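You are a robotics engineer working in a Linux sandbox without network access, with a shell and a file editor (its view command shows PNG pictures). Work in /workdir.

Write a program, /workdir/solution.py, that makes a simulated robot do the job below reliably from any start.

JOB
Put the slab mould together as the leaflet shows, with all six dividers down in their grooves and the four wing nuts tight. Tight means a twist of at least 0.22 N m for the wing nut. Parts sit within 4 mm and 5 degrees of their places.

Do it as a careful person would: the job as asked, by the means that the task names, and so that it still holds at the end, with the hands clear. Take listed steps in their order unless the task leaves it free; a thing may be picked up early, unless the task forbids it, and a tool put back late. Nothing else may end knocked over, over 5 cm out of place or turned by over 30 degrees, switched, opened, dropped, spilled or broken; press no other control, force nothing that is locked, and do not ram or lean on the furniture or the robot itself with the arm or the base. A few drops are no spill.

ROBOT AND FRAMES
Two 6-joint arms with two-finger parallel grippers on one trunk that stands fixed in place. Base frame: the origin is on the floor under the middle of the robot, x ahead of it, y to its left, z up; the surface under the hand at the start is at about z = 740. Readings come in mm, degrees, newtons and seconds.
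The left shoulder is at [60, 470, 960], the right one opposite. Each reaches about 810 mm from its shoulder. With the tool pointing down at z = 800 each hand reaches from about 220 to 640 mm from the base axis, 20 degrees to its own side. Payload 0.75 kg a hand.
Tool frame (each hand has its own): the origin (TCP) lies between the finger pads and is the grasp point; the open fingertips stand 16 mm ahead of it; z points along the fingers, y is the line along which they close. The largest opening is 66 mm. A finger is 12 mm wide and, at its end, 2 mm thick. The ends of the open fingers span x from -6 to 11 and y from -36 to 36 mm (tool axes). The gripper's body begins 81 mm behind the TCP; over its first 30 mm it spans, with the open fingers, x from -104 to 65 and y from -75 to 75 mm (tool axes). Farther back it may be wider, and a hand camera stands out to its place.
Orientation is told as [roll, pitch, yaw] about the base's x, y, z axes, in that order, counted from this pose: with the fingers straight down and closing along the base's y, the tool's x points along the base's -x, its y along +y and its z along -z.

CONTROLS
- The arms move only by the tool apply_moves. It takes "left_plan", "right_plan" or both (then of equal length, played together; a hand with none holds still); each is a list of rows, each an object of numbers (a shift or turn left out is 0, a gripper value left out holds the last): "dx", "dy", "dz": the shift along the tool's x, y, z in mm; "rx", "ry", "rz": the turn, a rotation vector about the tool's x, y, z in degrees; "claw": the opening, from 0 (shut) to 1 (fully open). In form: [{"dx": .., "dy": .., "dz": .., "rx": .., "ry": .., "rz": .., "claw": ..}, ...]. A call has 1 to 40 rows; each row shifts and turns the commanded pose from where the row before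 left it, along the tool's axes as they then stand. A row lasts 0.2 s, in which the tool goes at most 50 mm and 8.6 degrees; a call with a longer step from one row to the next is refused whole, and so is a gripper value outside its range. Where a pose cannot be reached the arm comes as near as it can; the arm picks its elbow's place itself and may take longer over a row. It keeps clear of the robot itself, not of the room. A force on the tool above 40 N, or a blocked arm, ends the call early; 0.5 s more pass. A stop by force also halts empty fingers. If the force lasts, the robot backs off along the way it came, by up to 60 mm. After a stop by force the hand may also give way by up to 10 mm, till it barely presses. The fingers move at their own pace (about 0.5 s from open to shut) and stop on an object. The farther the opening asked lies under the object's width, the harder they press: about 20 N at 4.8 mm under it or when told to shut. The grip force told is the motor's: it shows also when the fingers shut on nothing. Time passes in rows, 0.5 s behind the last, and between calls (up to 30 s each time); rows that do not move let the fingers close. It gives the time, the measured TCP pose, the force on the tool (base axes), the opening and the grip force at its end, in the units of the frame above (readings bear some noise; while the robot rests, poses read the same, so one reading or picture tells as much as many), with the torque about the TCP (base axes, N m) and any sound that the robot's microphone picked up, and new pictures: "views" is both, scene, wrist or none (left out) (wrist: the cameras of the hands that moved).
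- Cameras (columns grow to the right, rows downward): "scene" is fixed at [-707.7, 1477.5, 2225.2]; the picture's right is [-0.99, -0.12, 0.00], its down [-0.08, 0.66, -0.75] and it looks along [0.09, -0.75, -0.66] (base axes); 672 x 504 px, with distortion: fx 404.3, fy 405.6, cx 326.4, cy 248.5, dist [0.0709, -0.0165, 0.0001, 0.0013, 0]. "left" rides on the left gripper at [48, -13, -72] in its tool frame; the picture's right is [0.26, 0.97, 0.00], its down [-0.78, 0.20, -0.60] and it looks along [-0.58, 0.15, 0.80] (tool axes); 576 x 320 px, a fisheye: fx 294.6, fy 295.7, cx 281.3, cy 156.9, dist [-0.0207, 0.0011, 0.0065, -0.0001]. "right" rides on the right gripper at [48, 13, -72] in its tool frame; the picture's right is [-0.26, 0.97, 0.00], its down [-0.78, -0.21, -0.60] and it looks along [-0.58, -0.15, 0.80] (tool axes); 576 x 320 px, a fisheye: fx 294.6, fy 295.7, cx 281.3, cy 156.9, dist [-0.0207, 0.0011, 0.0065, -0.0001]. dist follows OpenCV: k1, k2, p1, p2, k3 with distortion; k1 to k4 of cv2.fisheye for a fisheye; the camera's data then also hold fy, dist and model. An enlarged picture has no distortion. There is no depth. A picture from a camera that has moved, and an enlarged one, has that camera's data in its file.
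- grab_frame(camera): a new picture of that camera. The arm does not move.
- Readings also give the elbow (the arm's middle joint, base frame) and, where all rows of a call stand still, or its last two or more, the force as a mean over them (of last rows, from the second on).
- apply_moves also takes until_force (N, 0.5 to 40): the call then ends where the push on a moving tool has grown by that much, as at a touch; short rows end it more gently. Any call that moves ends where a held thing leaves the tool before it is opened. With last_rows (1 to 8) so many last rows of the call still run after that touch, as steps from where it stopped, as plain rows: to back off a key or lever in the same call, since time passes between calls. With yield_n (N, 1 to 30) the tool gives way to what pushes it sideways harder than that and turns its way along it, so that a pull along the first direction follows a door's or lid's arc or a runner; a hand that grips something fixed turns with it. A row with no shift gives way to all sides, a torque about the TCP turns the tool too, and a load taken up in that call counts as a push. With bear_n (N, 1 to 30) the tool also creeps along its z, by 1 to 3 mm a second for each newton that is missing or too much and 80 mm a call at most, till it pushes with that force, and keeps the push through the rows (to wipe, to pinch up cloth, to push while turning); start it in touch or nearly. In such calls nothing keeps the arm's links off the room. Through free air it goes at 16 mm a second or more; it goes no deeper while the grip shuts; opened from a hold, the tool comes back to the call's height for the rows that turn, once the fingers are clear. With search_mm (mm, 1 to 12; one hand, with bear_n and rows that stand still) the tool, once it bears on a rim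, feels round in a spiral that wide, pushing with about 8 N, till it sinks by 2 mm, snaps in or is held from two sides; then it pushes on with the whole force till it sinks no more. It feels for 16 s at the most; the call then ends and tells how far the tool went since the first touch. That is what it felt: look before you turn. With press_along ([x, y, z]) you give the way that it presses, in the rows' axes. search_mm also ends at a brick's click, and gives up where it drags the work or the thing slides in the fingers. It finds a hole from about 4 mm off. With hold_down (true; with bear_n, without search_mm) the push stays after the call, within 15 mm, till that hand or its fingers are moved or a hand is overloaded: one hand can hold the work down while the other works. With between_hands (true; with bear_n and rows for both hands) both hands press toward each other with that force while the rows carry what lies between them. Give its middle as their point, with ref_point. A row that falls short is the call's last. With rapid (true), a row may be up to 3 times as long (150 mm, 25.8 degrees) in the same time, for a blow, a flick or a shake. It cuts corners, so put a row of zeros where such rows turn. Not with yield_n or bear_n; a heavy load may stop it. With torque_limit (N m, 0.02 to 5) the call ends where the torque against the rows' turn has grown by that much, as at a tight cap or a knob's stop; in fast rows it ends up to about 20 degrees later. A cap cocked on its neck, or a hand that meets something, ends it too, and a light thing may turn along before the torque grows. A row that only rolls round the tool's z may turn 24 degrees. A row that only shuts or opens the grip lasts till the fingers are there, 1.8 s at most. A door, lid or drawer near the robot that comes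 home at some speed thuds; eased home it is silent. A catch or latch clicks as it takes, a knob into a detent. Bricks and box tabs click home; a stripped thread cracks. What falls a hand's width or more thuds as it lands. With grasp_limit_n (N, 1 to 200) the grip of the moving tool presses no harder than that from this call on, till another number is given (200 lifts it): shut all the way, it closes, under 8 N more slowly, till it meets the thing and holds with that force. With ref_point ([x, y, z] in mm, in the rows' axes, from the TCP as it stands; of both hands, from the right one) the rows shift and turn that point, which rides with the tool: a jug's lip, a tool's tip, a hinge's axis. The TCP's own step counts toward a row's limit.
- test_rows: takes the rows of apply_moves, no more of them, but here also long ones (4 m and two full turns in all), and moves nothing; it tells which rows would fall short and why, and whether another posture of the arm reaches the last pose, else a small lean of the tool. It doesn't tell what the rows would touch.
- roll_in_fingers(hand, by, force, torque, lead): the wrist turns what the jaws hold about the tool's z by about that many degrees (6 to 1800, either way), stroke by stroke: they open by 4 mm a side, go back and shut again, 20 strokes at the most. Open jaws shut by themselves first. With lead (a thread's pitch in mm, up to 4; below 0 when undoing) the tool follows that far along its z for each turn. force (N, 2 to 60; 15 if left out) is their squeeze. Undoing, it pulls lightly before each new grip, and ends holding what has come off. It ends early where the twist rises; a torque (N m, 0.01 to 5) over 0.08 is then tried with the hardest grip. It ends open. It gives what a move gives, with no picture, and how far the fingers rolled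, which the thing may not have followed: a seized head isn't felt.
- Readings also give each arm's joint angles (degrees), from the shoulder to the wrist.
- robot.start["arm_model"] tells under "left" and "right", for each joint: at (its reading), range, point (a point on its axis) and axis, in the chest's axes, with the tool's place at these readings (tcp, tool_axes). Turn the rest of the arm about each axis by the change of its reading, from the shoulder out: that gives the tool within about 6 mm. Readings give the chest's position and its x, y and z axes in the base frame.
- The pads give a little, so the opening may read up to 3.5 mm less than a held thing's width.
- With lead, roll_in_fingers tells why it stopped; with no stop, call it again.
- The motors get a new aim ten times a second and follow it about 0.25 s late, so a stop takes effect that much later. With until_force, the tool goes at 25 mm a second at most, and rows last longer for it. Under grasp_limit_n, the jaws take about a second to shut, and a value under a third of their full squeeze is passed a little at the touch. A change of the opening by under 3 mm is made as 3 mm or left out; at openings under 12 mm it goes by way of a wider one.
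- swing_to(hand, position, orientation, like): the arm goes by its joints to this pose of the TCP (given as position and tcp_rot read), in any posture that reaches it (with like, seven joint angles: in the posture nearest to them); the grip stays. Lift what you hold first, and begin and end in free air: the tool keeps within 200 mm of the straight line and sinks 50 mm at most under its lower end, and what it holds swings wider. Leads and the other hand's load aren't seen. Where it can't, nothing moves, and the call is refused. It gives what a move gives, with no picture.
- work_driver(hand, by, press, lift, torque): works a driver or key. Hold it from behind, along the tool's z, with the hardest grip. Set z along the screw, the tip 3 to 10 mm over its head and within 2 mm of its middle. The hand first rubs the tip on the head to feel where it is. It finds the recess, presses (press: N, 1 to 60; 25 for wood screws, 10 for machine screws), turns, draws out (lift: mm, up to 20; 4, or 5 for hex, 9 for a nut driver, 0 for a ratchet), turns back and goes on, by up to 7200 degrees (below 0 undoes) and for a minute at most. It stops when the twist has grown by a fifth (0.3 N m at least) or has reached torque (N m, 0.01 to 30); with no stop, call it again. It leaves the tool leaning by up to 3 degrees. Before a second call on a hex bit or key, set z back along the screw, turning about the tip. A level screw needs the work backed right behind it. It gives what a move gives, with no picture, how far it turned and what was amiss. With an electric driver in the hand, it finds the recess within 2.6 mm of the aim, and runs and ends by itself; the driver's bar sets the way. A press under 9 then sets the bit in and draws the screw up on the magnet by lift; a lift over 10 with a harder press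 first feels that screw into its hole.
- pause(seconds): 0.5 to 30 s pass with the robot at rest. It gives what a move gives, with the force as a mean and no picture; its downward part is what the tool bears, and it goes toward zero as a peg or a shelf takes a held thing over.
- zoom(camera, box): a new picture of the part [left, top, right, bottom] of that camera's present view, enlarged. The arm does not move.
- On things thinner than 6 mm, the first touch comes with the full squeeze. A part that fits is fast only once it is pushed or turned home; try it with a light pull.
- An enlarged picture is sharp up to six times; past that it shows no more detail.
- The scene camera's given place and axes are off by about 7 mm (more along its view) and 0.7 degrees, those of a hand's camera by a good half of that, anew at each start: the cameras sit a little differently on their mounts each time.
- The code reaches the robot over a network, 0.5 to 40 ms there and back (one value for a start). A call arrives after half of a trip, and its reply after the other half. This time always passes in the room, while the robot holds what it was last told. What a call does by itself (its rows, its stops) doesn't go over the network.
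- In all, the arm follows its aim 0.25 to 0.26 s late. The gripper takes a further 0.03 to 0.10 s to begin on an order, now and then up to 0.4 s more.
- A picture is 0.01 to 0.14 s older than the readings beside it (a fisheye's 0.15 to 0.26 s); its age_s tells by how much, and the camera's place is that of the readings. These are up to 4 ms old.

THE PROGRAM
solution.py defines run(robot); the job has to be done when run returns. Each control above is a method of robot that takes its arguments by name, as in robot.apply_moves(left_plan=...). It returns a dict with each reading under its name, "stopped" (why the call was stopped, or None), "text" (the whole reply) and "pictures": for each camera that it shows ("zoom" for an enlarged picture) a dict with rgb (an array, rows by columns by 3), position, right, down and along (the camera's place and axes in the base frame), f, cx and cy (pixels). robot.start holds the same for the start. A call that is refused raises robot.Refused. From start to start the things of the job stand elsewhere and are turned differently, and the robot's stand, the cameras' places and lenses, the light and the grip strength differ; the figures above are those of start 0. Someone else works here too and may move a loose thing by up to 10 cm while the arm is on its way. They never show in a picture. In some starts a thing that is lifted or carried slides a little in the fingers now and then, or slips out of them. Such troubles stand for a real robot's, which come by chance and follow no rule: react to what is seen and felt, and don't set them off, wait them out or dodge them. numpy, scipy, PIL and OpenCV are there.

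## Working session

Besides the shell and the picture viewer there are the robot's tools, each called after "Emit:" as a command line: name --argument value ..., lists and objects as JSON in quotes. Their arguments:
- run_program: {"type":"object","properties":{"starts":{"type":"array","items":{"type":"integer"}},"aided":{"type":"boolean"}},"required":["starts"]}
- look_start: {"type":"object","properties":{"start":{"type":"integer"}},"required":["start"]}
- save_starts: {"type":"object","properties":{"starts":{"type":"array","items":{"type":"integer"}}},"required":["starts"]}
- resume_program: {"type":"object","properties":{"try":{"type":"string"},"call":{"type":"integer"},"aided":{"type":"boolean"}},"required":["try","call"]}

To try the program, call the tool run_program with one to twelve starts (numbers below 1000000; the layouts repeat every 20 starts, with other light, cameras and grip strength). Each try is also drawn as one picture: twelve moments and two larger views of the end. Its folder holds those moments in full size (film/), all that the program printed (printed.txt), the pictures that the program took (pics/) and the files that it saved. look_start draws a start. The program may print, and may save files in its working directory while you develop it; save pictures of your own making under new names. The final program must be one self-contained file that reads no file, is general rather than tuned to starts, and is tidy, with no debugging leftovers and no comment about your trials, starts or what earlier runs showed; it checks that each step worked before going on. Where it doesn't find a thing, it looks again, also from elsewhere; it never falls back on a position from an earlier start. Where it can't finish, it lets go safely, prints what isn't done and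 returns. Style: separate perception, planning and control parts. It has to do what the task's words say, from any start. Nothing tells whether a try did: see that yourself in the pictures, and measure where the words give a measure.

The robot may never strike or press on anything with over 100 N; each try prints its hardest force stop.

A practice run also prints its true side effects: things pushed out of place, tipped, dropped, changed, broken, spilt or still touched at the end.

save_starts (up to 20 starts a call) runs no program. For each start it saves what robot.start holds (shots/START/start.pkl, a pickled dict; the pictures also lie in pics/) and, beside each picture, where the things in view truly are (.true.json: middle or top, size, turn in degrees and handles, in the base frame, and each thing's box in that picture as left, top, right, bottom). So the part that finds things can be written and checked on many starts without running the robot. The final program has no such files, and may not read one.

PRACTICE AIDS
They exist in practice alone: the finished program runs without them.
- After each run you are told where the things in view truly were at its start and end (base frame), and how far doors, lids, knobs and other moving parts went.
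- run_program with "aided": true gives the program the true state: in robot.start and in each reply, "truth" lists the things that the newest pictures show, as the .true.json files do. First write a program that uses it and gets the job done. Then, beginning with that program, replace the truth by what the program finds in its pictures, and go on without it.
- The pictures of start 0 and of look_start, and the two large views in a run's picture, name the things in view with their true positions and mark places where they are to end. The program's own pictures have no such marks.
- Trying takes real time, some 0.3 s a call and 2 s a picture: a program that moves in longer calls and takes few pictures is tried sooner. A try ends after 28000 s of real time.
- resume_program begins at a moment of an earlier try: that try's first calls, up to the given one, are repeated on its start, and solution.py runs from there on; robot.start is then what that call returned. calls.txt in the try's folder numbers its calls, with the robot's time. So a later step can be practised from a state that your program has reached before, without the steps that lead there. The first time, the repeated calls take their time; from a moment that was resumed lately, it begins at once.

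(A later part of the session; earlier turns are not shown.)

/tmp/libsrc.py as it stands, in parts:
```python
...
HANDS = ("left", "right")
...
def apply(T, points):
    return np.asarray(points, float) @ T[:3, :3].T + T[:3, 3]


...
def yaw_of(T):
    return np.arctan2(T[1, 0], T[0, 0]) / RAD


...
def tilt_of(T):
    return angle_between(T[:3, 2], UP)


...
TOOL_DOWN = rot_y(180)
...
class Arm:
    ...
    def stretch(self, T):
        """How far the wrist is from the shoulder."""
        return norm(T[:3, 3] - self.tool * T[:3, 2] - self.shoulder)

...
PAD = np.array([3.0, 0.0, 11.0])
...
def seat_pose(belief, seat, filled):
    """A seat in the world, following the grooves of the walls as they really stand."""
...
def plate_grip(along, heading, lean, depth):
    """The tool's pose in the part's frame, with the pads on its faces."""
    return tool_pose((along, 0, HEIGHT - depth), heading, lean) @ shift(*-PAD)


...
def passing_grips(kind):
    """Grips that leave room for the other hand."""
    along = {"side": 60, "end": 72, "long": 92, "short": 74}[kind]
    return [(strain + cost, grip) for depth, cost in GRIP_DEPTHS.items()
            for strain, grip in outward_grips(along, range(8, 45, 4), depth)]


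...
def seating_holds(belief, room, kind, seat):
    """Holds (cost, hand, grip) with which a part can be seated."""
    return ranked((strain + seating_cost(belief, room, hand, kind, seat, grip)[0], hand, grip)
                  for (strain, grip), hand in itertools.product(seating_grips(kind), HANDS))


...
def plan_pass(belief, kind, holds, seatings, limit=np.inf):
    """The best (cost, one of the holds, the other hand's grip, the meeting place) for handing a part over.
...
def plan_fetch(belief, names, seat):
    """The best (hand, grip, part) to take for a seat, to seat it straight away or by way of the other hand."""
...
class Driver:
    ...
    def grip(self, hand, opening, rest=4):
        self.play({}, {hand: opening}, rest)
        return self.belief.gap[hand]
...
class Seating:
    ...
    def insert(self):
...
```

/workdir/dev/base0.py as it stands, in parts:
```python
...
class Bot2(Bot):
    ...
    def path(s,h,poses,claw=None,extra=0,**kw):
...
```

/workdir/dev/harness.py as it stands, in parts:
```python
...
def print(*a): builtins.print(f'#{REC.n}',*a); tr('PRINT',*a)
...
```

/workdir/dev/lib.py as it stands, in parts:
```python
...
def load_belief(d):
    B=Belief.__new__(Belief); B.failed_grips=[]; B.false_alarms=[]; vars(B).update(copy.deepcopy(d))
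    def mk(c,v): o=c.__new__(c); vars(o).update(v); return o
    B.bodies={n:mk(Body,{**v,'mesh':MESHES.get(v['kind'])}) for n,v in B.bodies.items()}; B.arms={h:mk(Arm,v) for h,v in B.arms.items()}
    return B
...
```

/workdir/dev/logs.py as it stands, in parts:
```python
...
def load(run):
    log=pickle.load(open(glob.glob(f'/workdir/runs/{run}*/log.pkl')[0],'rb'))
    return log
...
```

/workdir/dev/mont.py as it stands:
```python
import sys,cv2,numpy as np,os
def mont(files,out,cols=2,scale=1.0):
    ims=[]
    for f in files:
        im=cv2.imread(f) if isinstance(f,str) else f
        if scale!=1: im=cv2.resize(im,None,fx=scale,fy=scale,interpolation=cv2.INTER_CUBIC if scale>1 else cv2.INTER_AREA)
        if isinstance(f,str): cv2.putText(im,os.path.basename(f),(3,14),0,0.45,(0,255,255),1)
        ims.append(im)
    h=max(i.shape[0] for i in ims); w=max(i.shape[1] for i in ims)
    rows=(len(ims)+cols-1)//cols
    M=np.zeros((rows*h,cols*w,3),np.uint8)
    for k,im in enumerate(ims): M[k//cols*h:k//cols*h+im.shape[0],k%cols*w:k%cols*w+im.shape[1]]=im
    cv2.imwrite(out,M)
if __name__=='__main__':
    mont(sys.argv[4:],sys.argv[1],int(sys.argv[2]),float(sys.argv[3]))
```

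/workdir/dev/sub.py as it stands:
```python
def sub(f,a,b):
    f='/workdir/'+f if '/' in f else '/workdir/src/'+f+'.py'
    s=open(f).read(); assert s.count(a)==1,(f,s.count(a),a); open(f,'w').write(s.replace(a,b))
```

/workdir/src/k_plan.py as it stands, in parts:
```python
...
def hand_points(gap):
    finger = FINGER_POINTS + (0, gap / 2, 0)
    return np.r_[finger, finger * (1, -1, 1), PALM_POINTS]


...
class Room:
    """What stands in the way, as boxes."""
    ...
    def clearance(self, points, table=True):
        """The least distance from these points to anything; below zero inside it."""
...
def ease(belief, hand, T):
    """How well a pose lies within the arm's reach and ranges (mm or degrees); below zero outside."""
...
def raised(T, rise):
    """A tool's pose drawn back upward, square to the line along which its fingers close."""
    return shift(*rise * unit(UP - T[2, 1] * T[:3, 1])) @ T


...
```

```bash
cd /workdir; cat src/z_job.py; cat dev/logs.py | head -80
```

```text
# ----------------------------------------------------------------------------
# The job
# ----------------------------------------------------------------------------

SEARCH_SPOTS = [(470, 430), (460, -200), (480, 130), (450, -30), (470, 290), (450, -400), (470, 600), (600, 130)]
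HOLDERS = ("wall holder", "divider holder")
ATTEMPTS = 6
NUTS = [f"nut #{k}" for k in range(len(STUDS))]
NUT_SEATS = {f"wing nut {k + 1}": STUDS[index] for k, index in enumerate((0, 3, 1, 2))}


class Job:
    def __init__(self, robot):
        self.belief = Belief(robot.start)
        self.hands = Hands(robot, self.belief)
        self.filled, self.fastened, self.done = {}, {}, []
        self.vain_searches = 0

    def search(self, kind):
        """Find the base or a holder: where it was last, else all over the table."""
        belief, hands = self.belief, self.hands
        spots = SEARCH_SPOTS
        if kind in belief.bodies:
            spots = [belief.pose(kind)[:2, 3]] + sorted(spots, key=lambda spot: norm(belief.pose(kind)[:2, 3] - spot))
            belief.forget(kind)
        others = [belief.pose(name)[:2, 3] for name in SLOTS if name in belief.visible()]
        for spot in spots:
            if any(norm(other - spot) < 120 for other in others):
                continue
            for _ in range(3):
                point = np.array([*spot, TABLE_Z])
                fit = find_board(belief, hands.view_of(hands.nearer(point), point, 470), kind)
                if fit is None:
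                    break
                found = fit.belief.pose(kind)[:2, 3]
                if norm(found - spot) < 75:
                    fit.commit()
                    belief.adopt(fit.belief)
                    return
                spot = found
        raise Trouble(f"the {kind} can't be found")

    def survey(self):
        """Find the things and the table's edge, and learn the arms' errors by looking from many postures.

        Till the base has tied the two arms together, each heeds only its own holder: a divider is easily
        taken for its neighbour.
        """
        belief, hands, fronts = self.belief, self.hands, []
        hands.park(*HANDS)
        for kind in HOLDERS:
            if kind not in belief.visible():
                self.search(kind)
        for hand in HANDS:
            holder = min(HOLDERS, key=lambda name: norm(belief.pose(name)[:3, 3] - belief.arms[hand].shoulder))
            point = belief.pose(holder)[:3, 3] - (50, 0, 0)
            for how in ((380,), (290, -75, (16, 8, 0, -8)), (290, 75, (-12, -4, 4, 12))):
                hands.see(hands.view_of(hand, point, *how), only=holder)
            hands.park(hand)
        if "base" not in belief.visible():
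            self.search("base")
        base = belief.pose("base")[:3, 3]
        for hand, only in ((hands.nearer(base), "base"), (OTHER[hands.nearer(base)], "base"), *zip(HANDS, [None] * 2)):
            point = base - (60, 0, 0) if only else (300, 0.43 * belief.arms[hand].shoulder[1], TABLE_Z)
            view = hands.view_of(hand, point, 400)
            hands.see(view, only=only)
            fronts.append(table_front(belief, view))
            hands.park(hand)
        belief.front = np.median(fronts)
        belief.back = apply(belief.pose("base"), MESHES["base"].tris.reshape(-1, 3))[:, 0].max() + 15

    def place_base(self):
        """Bring the base to where the hands reach all four studs from straight above."""
        for stage in range(6):
            path = plan_haul(self.belief, 6 + 3 * stage)
            if path is None:
                return
            path, grips = plan_stage(self.belief, path)
            if path is None:
                raise Trouble("no two studs of the base are within reach")
            haul(self.hands, path, grips)

    def search_plate(self, name):
        """Find a wall or a divider that has fallen or been moved."""
        belief, hands, kind, clues = self.belief, self.hands, self.belief.bodies[name].kind, []
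        last = np.r_[middle_of(belief, name)[:2], TABLE_Z + 20]
        for offset in ((0, 0, 0), (-100, 0, 0), (0, 130, 0), (0, -130, 0)):
            for how in ((-65, SLANT), (65, SLANT), (0, STEEP)):
                view = hands.view_of(hands.nearer(last + offset), last + offset, 390, *how)
                hands.see(view)
                clues.append(Clues(belief, view, kind))
            fit = find_plate(belief, view, name, clues, standing_places(belief, kind))
            if fit is not None:
                fit.commit()
                belief.adopt(fit.belief)
                if inspect_plate(hands, name):
                    return
                belief.forget(name)
        raise Trouble(f"the {name} can't be found")

    def spare_plates(self, kind):
        """The parts of a kind that are not in a seat yet; lost ones are searched for first."""
        names = [name for name, body in self.belief.bodies.items()
                 if body.kind == kind and name not in self.filled.values()]
        for name in names:
            if not self.belief.bodies[name].known:
                self.search_plate(name)
        return names

    def fetch_plate(self, names, seat):
        """Take one of these parts for a seat; one that has fallen goes first."""
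        fallen = [name for name in names if self.belief.bodies[name].parent not in HOLDERS]
        plan = fallen and plan_fetch(self.belief, fallen, seat) or plan_fetch(self.belief, names, seat)
        if plan is None:
            raise Trouble(f"no hand can take the {names[0]}")
        take_plate(self.hands, *plan)

    def hand_over(self, name, seat):
        belief, kind = self.belief, self.belief.bodies[name].kind
        hold = (0, belief.carrier(name), inv(belief.bodies[name].local))
        *_, grip, meeting = plan_pass(belief, kind, [hold], seating_holds(belief, Room(belief), kind, seat))
        if grip is None:
            raise Trouble(f"the {name} can't be handed over")
        pass_plate(self.hands, name, grip, meeting)

    def fill(self, seat):
        """Put a wall or a divider into its seat."""
        belief = self.belief

        def place():
            return seat_pose(belief, seat, self.filled)

        for _ in range(4):
            names = self.spare_plates(SEATS[seat][0])
            name = next((name for name in names if belief.carrier(name) or is_seated(belief, name, place())), None)
            if name is None:
                self.fetch_plate(names, place())
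            elif belief.carrier(name) is None:
                belief.attach(name, "base")
                self.filled[seat] = name
                return
            elif (turn := seating_turn(belief, name, place())) is None:
                self.hand_over(name, place())
            else:
                seating = Seating(self.hands, name, lambda: place() @ turn)
                seating.insert()
                seating.release()
                self.filled[seat] = name
                return
        raise Trouble("no grip serves to seat the part")

    def loose_nuts(self):
        return [name for name in nuts_of(self.belief) if name not in self.fastened.values()]

    def search_nuts(self, wanted, places=None):
        """Look over the wall holder, then further and further around it, till so many loose nuts are known."""
        belief, hands = self.belief, self.hands
        holder = belief.pose("wall holder")
        around = np.array([(x, y, TABLE_Z) for x in (300, 480) for y in range(-400, 701, 180)])
        lost = [middle_of(belief, name) for name in NUTS if name in belief.bodies and not belief.bodies[name].known]
        points = [*(np.r_[point[:2], TABLE_Z] for point in lost),
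                  *apply(holder, [(-100, -45, 0), (40, -90, 0), (20, 90, 0)]),
                  *sorted(around, key=lambda point: norm(point - holder[:3, 3]))]
        for point, swerve in itertools.product(points[:places if self.vain_searches < 2 else 3], (0, 60)):
            if len(self.loose_nuts()) >= wanted:
                return
            hand = hands.nearer(point)
            view = hands.view_of(hand, point, 320, swerve)
            hands.see(view)
            for spot in nut_candidates(belief, view, point)[:6]:
                names = [name for name in NUTS if name not in belief.visible()]
                if names and not behind_known_nut(belief, view, spot):
                    spot_nut(hands, hand, names[0], spot)
        self.vain_searches += places is None and len(self.loose_nuts()) < wanted

    def fallen_nuts(self):
        return [name for name in self.loose_nuts() if tilt_of(self.belief.pose(name)) > 45]

    def right_nut(self, name):
        """Stand a fallen nut up on a holder, or lay it there so that this can be done next. False if it can't be had."""
        belief, hands = self.belief, self.hands
        inspect_nut(hands, name)
        if name not in self.fallen_nuts():
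            return True
        cost, hold, grip, hand = cheapest((*plan_nut_grip(belief, name, hand), hand) for hand in HANDS)
        if cost == np.inf:
            return False
        spots = free_spots(belief, hand, name)
        place = plan_release(belief, hand, name, hold, grip, spots)[1]
        take_nut(hands, hand, name, hold, grip)
        _, place = cheapest([plan_release(belief, hand, name, hold, inv(belief.bodies[name].local), spots),
                             (1e6, place @ grip @ belief.bodies[name].local)])
        set_nut_down(hands, hand, name, lambda: place)
        return True

    def gather_nuts(self):
        """Find the nuts, and take those that have rolled off the holder out of the base's way."""
        self.search_nuts(len(NUTS), 3)
        for name in self.fallen_nuts():
            _, y, z = apply(inv(self.belief.pose("wall holder")), middle_of(self.belief, name))
            if z < HOLDER_FLOOR + 6 and y < -0.3 * WALL_HOLDER[1]:
                self.right_nut(name)

    def stand_nuts_up(self):
        self.search_nuts(len(NUTS))
        for _ in range(4):
            for name in self.fallen_nuts():
                self.right_nut(name)

    def fetch_nut(self, hand):
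        """Get a nut into a hand by its hub, righting it and passing it on as needed."""
        belief, hands = self.belief, self.hands
        for _ in range(8):
            self.search_nuts(1)
            upright = [name for name in self.loose_nuts() if name not in self.fallen_nuts()]
            cost, taker, name, grip = cheapest(
                [(cost + 40 * (taker != hand), taker, name, grip) for name, taker in itertools.product(upright, HANDS)
                 for cost, _, grip in [plan_nut_grip(belief, name, taker)]] + [(np.inf, None, None, None)])
            if cost == np.inf:
                if not any(self.right_nut(name) for name in self.fallen_nuts()):
                    raise Trouble("no further nut can be found and reached")
                continue
            take_nut(hands, taker, name, "hub", grip)
            if taker == hand:
                return
            stage = plan_staging(belief, name)
            if stage is None:
                raise Trouble("no place to pass a nut on")
            heading = bearing(belief.arms[taker].shoulder, stage[:3, 3])
            local = inv(belief.pose("base")) @ stage @ rot_z(180 * (abs(wrap(yaw_of(stage) - heading)) > 90))
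            set_nut_down(hands, taker, name, lambda: belief.pose("base") @ local)
        raise Trouble("no nut could be made ready")

    def fasten(self, stud):
        """Screw a nut down on a stud."""
        hands, hand = self.hands, screwing_hand(self.belief, stud)
        if stud not in self.fastened:
            self.fetch_nut(hand)
            name = hands.load_of(hand)
            Screwing(hands, hand, name, stud).start()
            self.fastened[stud] = name
        Screwing(hands, hand, self.fastened[stud], stud).run_down()

    def lay_nuts_aside(self):
        """Put down a nut that a hand is left with."""
        belief = self.belief
        for hand in HANDS:
            name = self.hands.load_of(hand)
            if name in NUTS:
                spot, grip = free_spots(belief, hand, name)[0][1], inv(belief.bodies[name].local)
                T = tool_pose((0, 0, 0), bearing(belief.arms[hand].shoulder, spot)) @ inv(grip)
                T = shift(*spot - (*T[:2, 3], apply(T, NUT_POINTS)[:, 2].min())) @ T
                set_nut_down(self.hands, hand, name, lambda: T)

    def recover(self, trouble):
        """After a step that failed: get the hands out, and find what has been moved."""
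        for hand in HANDS:
            self.hands.retreat(hand)
        if isinstance(trouble, Moved) and trouble.name in SLOTS:
            before = self.belief.pose(trouble.name)
            self.search(trouble.name)
            if np.abs(to_vector(inv(before) @ self.belief.pose(trouble.name))[[0, 1, 5]] / (12, 12, 4)).max() < 1:
                self.belief.false_alarms.append(trouble.name)
        self.lay_nuts_aside()

    def review(self):
        """Look at the mould from two sides at once, and strike off what is not in its place."""
        belief, hands = self.belief, self.hands
        hands.park(*HANDS)
        middle = apply(belief.pose("base"), (0, 0, MOULD_TOP))
        for hand in HANDS:
            nudge_mould(belief, 3.0)
            hands.attend(hand, middle)
        for name in self.filled.values():
            belief.loosen(name, (0.5, 0.5, 1.2, 0.5, 0.5, 0.2), PLATE_MIDDLE)
        hands.see(*(hands.close_up(hand, middle, 190) for hand in HANDS))
        for seat, name in self.filled.items():
            if seat in self.done and not is_seated(belief, name, belief.pose("base") @ SEATS[seat][1], 4.0):
                self.done.remove(seat)

    def let_go(self):
        """Put down what the hands still hold, and take them away."""
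        self.recover(None)
        for name in filter(None, map(self.hands.load_of, HANDS)):
            place = plan_rest(self.belief, name)
            if place is not None:
                leave_plate(self.hands, name, place)
        self.hands.park(*HANDS)

    def steps(self):
        """The steps (label, method, arguments) in the leaflet's order."""
        return ([("survey", self.survey, ()), ("gathering the nuts", self.gather_nuts, ()),
                 ("placing the base", self.place_base, ())]
                + [(seat, self.fill, (seat,)) for seat in SEATS] + [("standing the nuts up", self.stand_nuts_up, ())]
                + [(label, self.fasten, (stud,)) for label, stud in NUT_SEATS.items()] + [("review", self.review, ())])

    def attempt(self, label, step, arguments=()):
        """Do a step, recovering from troubles and trying again. True if it is done."""
        trouble = None
        for _ in range(ATTEMPTS):
            try:
                if trouble is not None:
                    self.recover(trouble)
                step(*arguments)
                return True
            except Exception as new:
                trouble = new
                print(f"{label}: {trouble}")
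        return False

    def work(self):
        for label, step, arguments in self.steps():
            if label in self.done:
                continue
            if self.attempt(label, step, arguments):
                self.done.append(label)
            elif label == "survey" or label in SEATS or not self.attempt("letting go", self.let_go):
                break
        self.attempt("letting go", self.let_go)
        missing = [label for label in (*SEATS, *NUT_SEATS) if label not in self.done]
        print("Not done: " + ", ".join(missing) if missing else "The mould is together and its nuts are tight.")


def run(robot):
    Job(robot).work()
import sys; sys.path.insert(0,'/workdir/dev')
from lib import *
def load(run):
    log=pickle.load(open(glob.glob(f'/workdir/runs/{run}*/log.pkl')[0],'rb'))
    return log
def unpack(rep):
    rep=dict(rep); rep['pictures']={k:{**p,'rgb':cv2.imdecode(p['rgb'],1)} for k,p in rep['pictures'].items()}; return rep
def aims(log):
    st=log[0][2]; arms={h:Arm(st,h) for h in HANDS}; aim={h:read_pose(st,h) for h in HANDS}
    for n,(name,kw,rep) in enumerate(log):
        if isinstance(rep,str): continue
        if name=='swing_to':
            h=kw['hand']; aim[h]=read_pose({h+'_position':kw['position'],h+'_tcp_rot':kw['orientation']},h)
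        if name=='apply_moves':
            for h in HANDS:
                if h+'_plan' in kw:
                    tr=[]
                    for r in kw[h+'_plan']:
                        aim[h]=aim[h]@to_pose([r.get(k,0) for k in ROW_KEYS]); tr.append(arms[h].inverse(aim[h]))
                    yield n,h,arms[h],tr,arms[h].read(rep),rep
                    if rep['stopped']: aim[h]=read_pose(rep,h)
def survey(s):
    log=pickle.load(open(f'/workdir/runs/{"012" if s<10 else "013"}_start{s}/log.pkl','rb'))
    th={}
    for n,kw,r in log:
        for t in r.get('truth',[]): th[(t['name'],tuple(t['centre']))]=t
    return unpack(log[0][2]),[(kw['camera'],{**log[i-1][2],**unpack(r)}) for i,(n,kw,r) in enumerate(log) if n=='grab_frame'],list(th.values())
def snaps(s):
    st,P,th=survey(s); out=[]
    for (B,rgb,h),(h,r) in zip(pickle.load(open(f'/tmp/snap{s}.pkl','rb')),P):
        for b in B.bodies.values(): b.mesh=MESHES.get(b.kind)
        out.append((B,View(r['pictures'][h],h)))
    return out,th
def views(run,ck,lo=0,hi=1e9):
    log=load(run); out=[]
    B0=load_belief(pickle.load(open(glob.glob(f'/workdir/runs/{run}*/ck{ck}.pkl')[0],'rb'))[0]); last=log[0][2]
    for i,(n,kw,r) in enumerate(log):
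        if isinstance(r,str): continue
        if 'left_position' in r: last=r
        if n in('grab_frame','zoom') and lo<=i<=hi:
            B=B0.copy(); B.follow(last); p=unpack(r)['pictures']; out.append((i,B,View(p.get('zoom') or p[kw['camera']],kw['camera'])))
    return out
```

```bash
cd /workdir; sed -n 1,40p dev/lib.py; cat > /tmp/t1.py <<'E'
import sys; sys.path.insert(0,'/workdir/dev')
from logs import *
ck=pickle.load(open('/workdir/runs/029_start106/ck259.pkl','rb'))
B=load_belief(ck[0]); print([type(c) for c in ck])
filled=[c for c in ck if isinstance(c,dict) and 'side -' in c]
print(ck[1:])
E
python3 /tmp/t1.py 2>&1 | cut -c1-600
```

```text
import glob,os,pickle,sys,time
def source(upto='z'):
    return ''.join(open(f).read() for f in sorted(glob.glob('/workdir/src/*.py')) if os.path.basename(f)[0]<=upto)
open('/tmp/libsrc.py','w').write(source())
exec(compile(source(),'/tmp/libsrc.py','exec'))
exec(open('/workdir/dev/dbg.py').read())
from mont import mont
def load_belief(d):
    B=Belief.__new__(Belief); B.failed_grips=[]; B.false_alarms=[]; vars(B).update(copy.deepcopy(d))
    def mk(c,v): o=c.__new__(c); vars(o).update(v); return o
    B.bodies={n:mk(Body,{**v,'mesh':MESHES.get(v['kind'])}) for n,v in B.bodies.items()}; B.arms={h:mk(Arm,v) for h,v in B.arms.items()}
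    return B
def load_view(v):
    o=View.__new__(View); vars(o).update(v); return o
[<class 'dict'>, <class 'dict'>, <class 'dict'>, <class 'int'>]
({'reply': {'stopped': None, 'text': "time_s: 387.7\nleft_position: [310.2, 316.3, 1049.4]\nleft_tcp_rot: [2.6, -15.7, -67.2]\nleft_ft_force: [0.2, -0.4, -0.9]\nleft_mean force: [0.3, -0.07, 0.01]\nleft_wrist_torque: [0.01, -0.01, -0.02]\nleft_finger_gap: 65.9\nleft_grasp_force: 0.0\nleft_joint angles: [26.0, -21.3, 0.0, 115.0, 8.6, 72.9, -42.4]\nleft_elbow: [12.2, 493.1, 1261.0]\nright_position: [383.2, 115.2, 848.5]\nright_tcp_rot: [-2.3, 28.5, -111.6]\nright_ft_force: [4.7, 5.5, -2.2]\nright_mean force: [1.87, 3.02, -2.41]\nright_wrist_torque: [-0.09, 0.0, -0.01]\nright_finger_gap: 65.9\nri
       [   0.89,    0.4 ,   -0.24,  317.26],
       [  -0.28,    0.06,   -0.96, 1052.01],
       [   0.  ,    0.  ,    0.  ,    1.  ]]), 'right': array([[  0.31,   0.94,   0.17, 386.16],
       [  0.79,  -0.35,   0.5 , 122.29],
       [  0.52,  -0.02,  -0.85, 880.93],
       [  0.  ,   0.  ,   0.  ,   1.  ]])}, 'adrift': set(), 'lens': {'left': {'camera': 'left camera', 'rgb': array([[[ 74, 101, 128],
        [ 67,  96, 121],
        [ 61,  90, 115],
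        ...,
        [  0,   0,   0],
        [  4,   7,   5],
        [  2,   3,   1]],

       [[ 70,  99, 124],
        [ 69,  95, 119],
        [ 62,  88, 111],
        ...,
        [  0,   1,   0],
        [  3,   4,   3],
        [  0,   0,   0]],

       [[ 68,  96, 122],
        [ 65,  94, 118],
        [ 62,  89, 112],
        ...,
        [  0,   0,   0],
        [  1,   0,   0],
        [  0,   0,   0]],

       ...,

       [[ 34,  33,  32],
        [ 33,  31,  29],
        [ 34,  33,  30],
        ...,
        [  0,   0,   0],
        [  2,   5,   5],
        [  0,   0,   0]],

       [[ 29,  28,  30],
        [ 31,  30,  27],
        [ 31,  32,  29],
        ...,
        [  0,   2,   2],
        [  0,   1,   1],
        [  0,   0,   0]],

       [[ 25,  25,  24],
        [ 28,  27,  25],
        [ 33,  33,  29],
        ...,
        [  0,   0,   0],
        [  0,   0,   0],
        [  0,   0,   0]]], shape=(320, 576, 3), dtype=uint8), 'size': array([576, 320]), 'focal': array([294.6, 295.7]), 'centre': array([281.3, 156.9]), 'model': 'fisheye', 'dist': array([-0.02,  0.  ,  0.01, -0.  ]), 'level': np.float64(191.0), 'tones': array([[[ 4.71, -0.26,  0.34],
        [ 4.65, -0.3 ,  0.35],
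        [ 4.59, -0.32,  0.37],
        ...,
        [ 2.73,  0.  ,  0.  ],
        [ 3.05, -0.14, -0.02],
        [ 2.87, -0.06, -0.09]],

       [[ 4.68, -0.29,  0.34],
        [ 4.65, -0.27,  0.33],
        [ 4.58, -0.29,  0.35],
        ...,
        [ 2.76, -0.06, -0.03],
        [ 2.94, -0.05, -0.03],
        [ 2.73,  0.  ,  0.  ]],

       [[ 4.66, -0.29,  0.35],
        [ 4.63, -0.31,  0.35],
        [ 4.59, -0.3 ,  0.35],
        ...,
        [ 2.73,  0.  ,  0.  ],
        [ 2.75,  0.06, -0.03],
        [ 2.73,  0.  ,  0.  ]],

       ...,

       [[ 3.88,  0.02, -0.03],
        [ 3.84,  0.04, -0.07],
        [ 3.87,  0.02, -0.07],
        ...,
        [ 2.73,  0.  ,  0.  ],
        [ 2.96, -0.16,  0.08],
        [ 2.73,  0.  ,  0.  ]],

       [[ 3.78,  0.02,  0.03],
        [ 3.81,  0.02, -0.08],
        [ 3.84, -0.02, -0.05],
        ...,
        [ 2.81, -0.12,  0.06],
        [ 2.77, -0.06,  0.03],
        [ 2.73,  0.  ,  0.  ]],

       [[ 3.69,  0.  , -0.03],
        [ 3.74,  0.02, -0.06],
        [ 3.86,  0.  , -0.09],
        ...,
        [ 2.73,  0.  ,  0.  ],
        [ 2.73,  0.  ,  0.  ],
        [ 2.73,  0.  ,  0.  ]]], shape=(320, 576, 3), dtype=float32)}, 'right': {'camera': 'right camera', 'rgb': array([[[76, 75, 76],
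        [74, 71, 70],
        [59, 57, 55],
        ...,
        [ 3,  1,  2],
        [ 0,  0,  2],
        [ 0,  0,  0]],

       [[75, 74, 74],
        [68, 66, 65],
        [56, 56, 53],
        ...,
        [ 0,  0,  0],
        [ 0,  0,  1],
        [ 1,  2,  2]],

       [[65, 65, 65],
        [59, 57, 56],
        [54, 53, 50],
        ...,
        [ 2,  0,  0],
        [ 1,  0,  1],
        [ 0,  0,  0]],

       ...,

       [[38, 36, 36],
        [40, 37, 35],
        [39, 37, 35],
        ...,
        [ 0,  0,  0],
        [ 0,  0,  0],
        [ 0,  0,  0]],

       [[37, 36, 36],
        [38, 35, 34],
        [37, 36, 34],
        ...,
        [ 0,  0,  0],
        [ 0,  0,  0],
        [ 0,  1,  0]],

       [[37, 36, 35],
        [36, 35, 33],
        [37, 36, 33],
        ...,
        [ 0,  0,  0],
        [ 0,  0,  0],
        [ 0,  1,  0]]], shape=(320, 576, 3), dtype=uint8), 'size': array([576, 320]), 'focal': array([294.6, 295.7]), 'centre': array([281.3, 156.9]), 'model': 'fisheye', 'dist': array([-0.02,  0.  ,  0.01, -0.  ]), 'level': np.float64(176.0), 'tones': array([[[ 4.49,  0.01,  0.01],
        [ 4.45,  0.03, -0.03],
        [ 4.27,  0.03, -0.04],
        ...,
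        [ 2.76,  0.12,  0.  ],
        [ 2.66,  0.  ,  0.13],
        [ 2.64,  0.  ,  0.  ]],

       [[ 4.48,  0.01, -0.01],
        [ 4.39,  0.02, -0.02],
        [ 4.24,  0.  , -0.04],
        ...,
        [ 2.64,  0.  ,  0.  ],
        [ 2.66,  0.  ,  0.07],
        [ 2.76, -0.06,  0.03]],

       [[ 4.37,  0.  ,  0.  ],
        [ 4.27,  0.03, -0.03],
        [ 4.2 ,  0.01, -0.05],
        ...,
        [ 2.68,  0.13, -0.07],
        [ 2.68,  0.07,  0.03],
        [ 2.64,  0.  ,  0.  ]],

       ...,

       [[ 3.93,  0.04, -0.02],
        [ 3.94,  0.06, -0.07],
        [ 3.94,  0.04, -0.06],
        ...,
        [ 2.64,  0.  ,  0.  ],
        [ 2.64,  0.  ,  0.  ],
        [ 2.64,  0.  ,  0.  ]],

       [[ 3.92,  0.02, -0.01],
        [ 3.91,  0.06, -0.05],
        [ 3.91,  0.02, -0.05],
        ...,
        [ 2.64,  0.  ,  0.  ],
        [ 2.64,  0.  ,  0.  ],
        [ 2.68, -0.07, -0.03]],

       [[ 3.92,  0.02, -0.03],
        [ 3.89,  0.02, -0.05],
        [ 3.91,  0.02, -0.07],
        ...,
        [ 2.64,  0.  ,  0.  ],
        [ 2.64,  0.  ,  0.  ],
        [ 2.68, -0.07, -0.03]]], shape=(320, 576, 3), dtype=float32)}}}, {'filled': {'side -': 'side #3', 'side +': 'side #2', 'end -': 'end #0', 'end +': 'end #1', 'long 0': 'long #0', 'long 1': 'long #1'}, 'fastened': {}, 'done': ['survey', 'gathering the nuts', 'placing the base', 'side -', 'side +', 'end -', 'end +', 'long 0', 'long 1'], 'vain_searches': 0}, 259)
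```

```bash
cd /workdir; cat > /tmp/t1.py <<'E'
import sys; sys.path.insert(0,'/workdir/dev')
from logs import *
ck=pickle.load(open('/workdir/runs/029_start106/ck259.pkl','rb'))
B=load_belief(ck[0]); filled=ck[2]['filled']
room=Room(B)
for s in ('short 0','short 1','short 2','short 3'):
    seat=seat_pose(B,s,filled)
    H=seating_holds(B,room,'short',seat)
    print(s,seat[:3,3].round(),round(yaw_of(seat)),len(H),[(round(c),h,apply(g,PAD).round().tolist(),round(tilt_of(g@TOOL_DOWN))) for c,h,g in H[:4]])
seat=seat_pose(B,'short 0',filled)
for hand in HANDS:
  for heading in (0,180):
    for lean in (-16,-8,0,8,16):
      for depth in (24,15):
        g=plate_grip(0,heading,lean,depth); T=seat@g
        print(hand,heading,lean,depth,[round(ease(B,hand,raised(T,r))) for r in (0,74)],round(room.clearance(apply(T,hand_points(14))),1), round(B.arms[hand].stretch(T)))
E
python3 /tmp/t1.py 2>&1 | cut -c1-300
```

```text
short 0 [387.  53. 758.] 162 198 [(0, 'left', [0.0, 0.0, 26.0], 0), (0, 'left', [0.0, 0.0, 26.0], 0), (2, 'left', [0.0, 0.0, 26.0], 4), (2, 'left', [0.0, 0.0, 26.0], 4)]
short 1 [402.  96. 758.] 162 208 [(0, 'left', [0.0, 0.0, 26.0], 0), (0, 'left', [0.0, 0.0, 26.0], 0), (2, 'left', [0.0, 0.0, 26.0], 4), (2, 'left', [0.0, 0.0, 26.0], 4)]
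short 2 [416. 140. 758.] 162 216 [(0, 'left', [0.0, 0.0, 26.0], 0), (0, 'left', [0.0, 0.0, 26.0], 0), (2, 'left', [0.0, 0.0, 26.0], 4), (2, 'left', [0.0, 0.0, 26.0], 4)]
short 3 [430. 184. 758.] 162 218 [(0, 'left', [0.0, 0.0, 26.0], 0), (0, 'left', [0.0, 0.0, 26.0], 0), (2, 'left', [0.0, 0.0, 26.0], 4), (2, 'left', [0.0, 0.0, 26.0], 4)]
left 0 -16 24 [52, 66] 2.2 481
left 0 -16 15 [54, 68] 7.2 482
left 0 -8 24 [46, 59] 7.2 505
left 0 -8 15 [47, 60] 11.3 505
left 0 0 24 [37, 49] 11.7 529
left 0 0 15 [39, 50] 14.5 530
left 0 8 24 [26, 35] 11.8 554
left 0 8 15 [28, 33] 15.1 554
left 0 16 24 [12, 12] 7.1 578
left 0 16 15 [13, 10] 11.3 578
left 180 -16 24 [8, 7] 2.2 583
left 180 -16 15 [10, 6] 7.3 583
left 180 -8 24 [24, 30] 7.3 558
left 180 -8 15 [25, 29] 11.4 559
left 180 0 24 [35, 47] 11.9 534
left 180 0 15 [37, 48] 14.7 535
left 180 8 24 [44, 57] 11.7 510
left 180 8 15 [46, 58] 15.0 510
left 180 16 24 [51, 65] 6.9 486
left 180 16 15 [53, 66] 11.2 487
right 0 -16 24 [-8, -15] 2.2 606
right 0 -16 15 [-8, -17] 7.2 606
right 0 -8 24 [-13, -21] 7.2 611
right 0 -8 15 [-13, -23] 11.3 611
right 0 0 24 [-19, -27] 11.7 617
right 0 0 15 [-19, -29] 14.5 617
right 0 8 24 [-26, -34] 11.8 624
right 0 8 15 [-27, -36] 15.1 625
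right 0 16 24 [-34, -42] 7.1 632
right 0 16 15 [-35, -43] 11.3 633
right 180 -16 24 [-36, -44] 2.2 634
right 180 -16 15 [-37, -45] 7.3 635
right 180 -8 24 [-28, -36] 7.3 626
right 180 -8 15 [-28, -38] 11.4 626
right 180 0 24 [-20, -29] 11.9 618
right 180 0 15 [-21, -30] 14.7 619
right 180 8 24 [-14, -22] 11.7 612
right 180 8 15 [-14, -24] 15.0 612
right 180 16 24 [-9, -16] 6.9 607
right 180 16 15 [-9, -18] 11.2 607
```

```bash
cd /workdir; cat dev/sub.py; python3 - <<'E'
import sys; sys.path.insert(0,'/workdir/dev')
from sub import sub
sub('l_grips','''    takings = [hold for hand in HANDS for hold in [hold for hold in seatings if hold[1] == hand][:60]]
    takings += [(200 + strain, hand, grip) for strain, grip in passing_grips(kind) for hand in HANDS]
''','''    takings = seatings + [(200 + strain, hand, grip) for strain, grip in passing_grips(kind) for hand in HANDS]
''')
E
cat > /tmp/t1.py <<'E'
import sys; sys.path.insert(0,'/workdir/dev')
from logs import *
ck=pickle.load(open('/workdir/runs/029_start106/ck259.pkl','rb'))
B=load_belief(ck[0]); filled=ck[2]['filled']
room=Room(B)
names=[n for n,b in B.bodies.items() if b.kind=='short']
for s in ('short 0','short 1','short 2','short 3'):
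    seat=seat_pose(B,s,filled)
    t=time.time(); hand,g,name=plan_fetch(B,names,seat); t1=time.time()-t
    t=time.time(); c,hold,grip,meet=plan_pass(B,'short',[(0,hand,g)],seating_holds(B,Room(B),'short',seat))
    print(s,hand,name,apply(g,PAD).round(),g[:3,2].round(2),round(t1,1),'->',round(c),apply(grip,PAD).round(),grip[:3,2].round(2),round(time.time()-t,1))
E
python3 /tmp/t1.py 2>&1 | cut -c1-300
```

```text
def sub(f,a,b):
    f='/workdir/'+f if '/' in f else '/workdir/src/'+f+'.py'
    s=open(f).read(); assert s.count(a)==1,(f,s.count(a),a); open(f,'w').write(s.replace(a,b))
short 0 right short #2 [-74.   0.  26.] [ 0.53 -0.   -0.85] 3.2 -> 52 [-12.   0.  26.] [-0.41  0.   -0.91] 0.5
short 1 right short #2 [-74.   0.  26.] [ 0.53 -0.   -0.85] 3.4 -> 53 [-12.   0.  26.] [-0.41  0.   -0.91] 0.6
short 2 right short #2 [-74.   0.  26.] [ 0.53 -0.   -0.85] 2.7 -> 46 [ 0.  0. 26.] [-0.28  0.   -0.96] 0.6
short 3 right short #2 [-74.   0.  26.] [ 0.53 -0.   -0.85] 2.5 -> 45 [ 0.  0. 26.] [-0.28  0.   -0.96] 0.6
```

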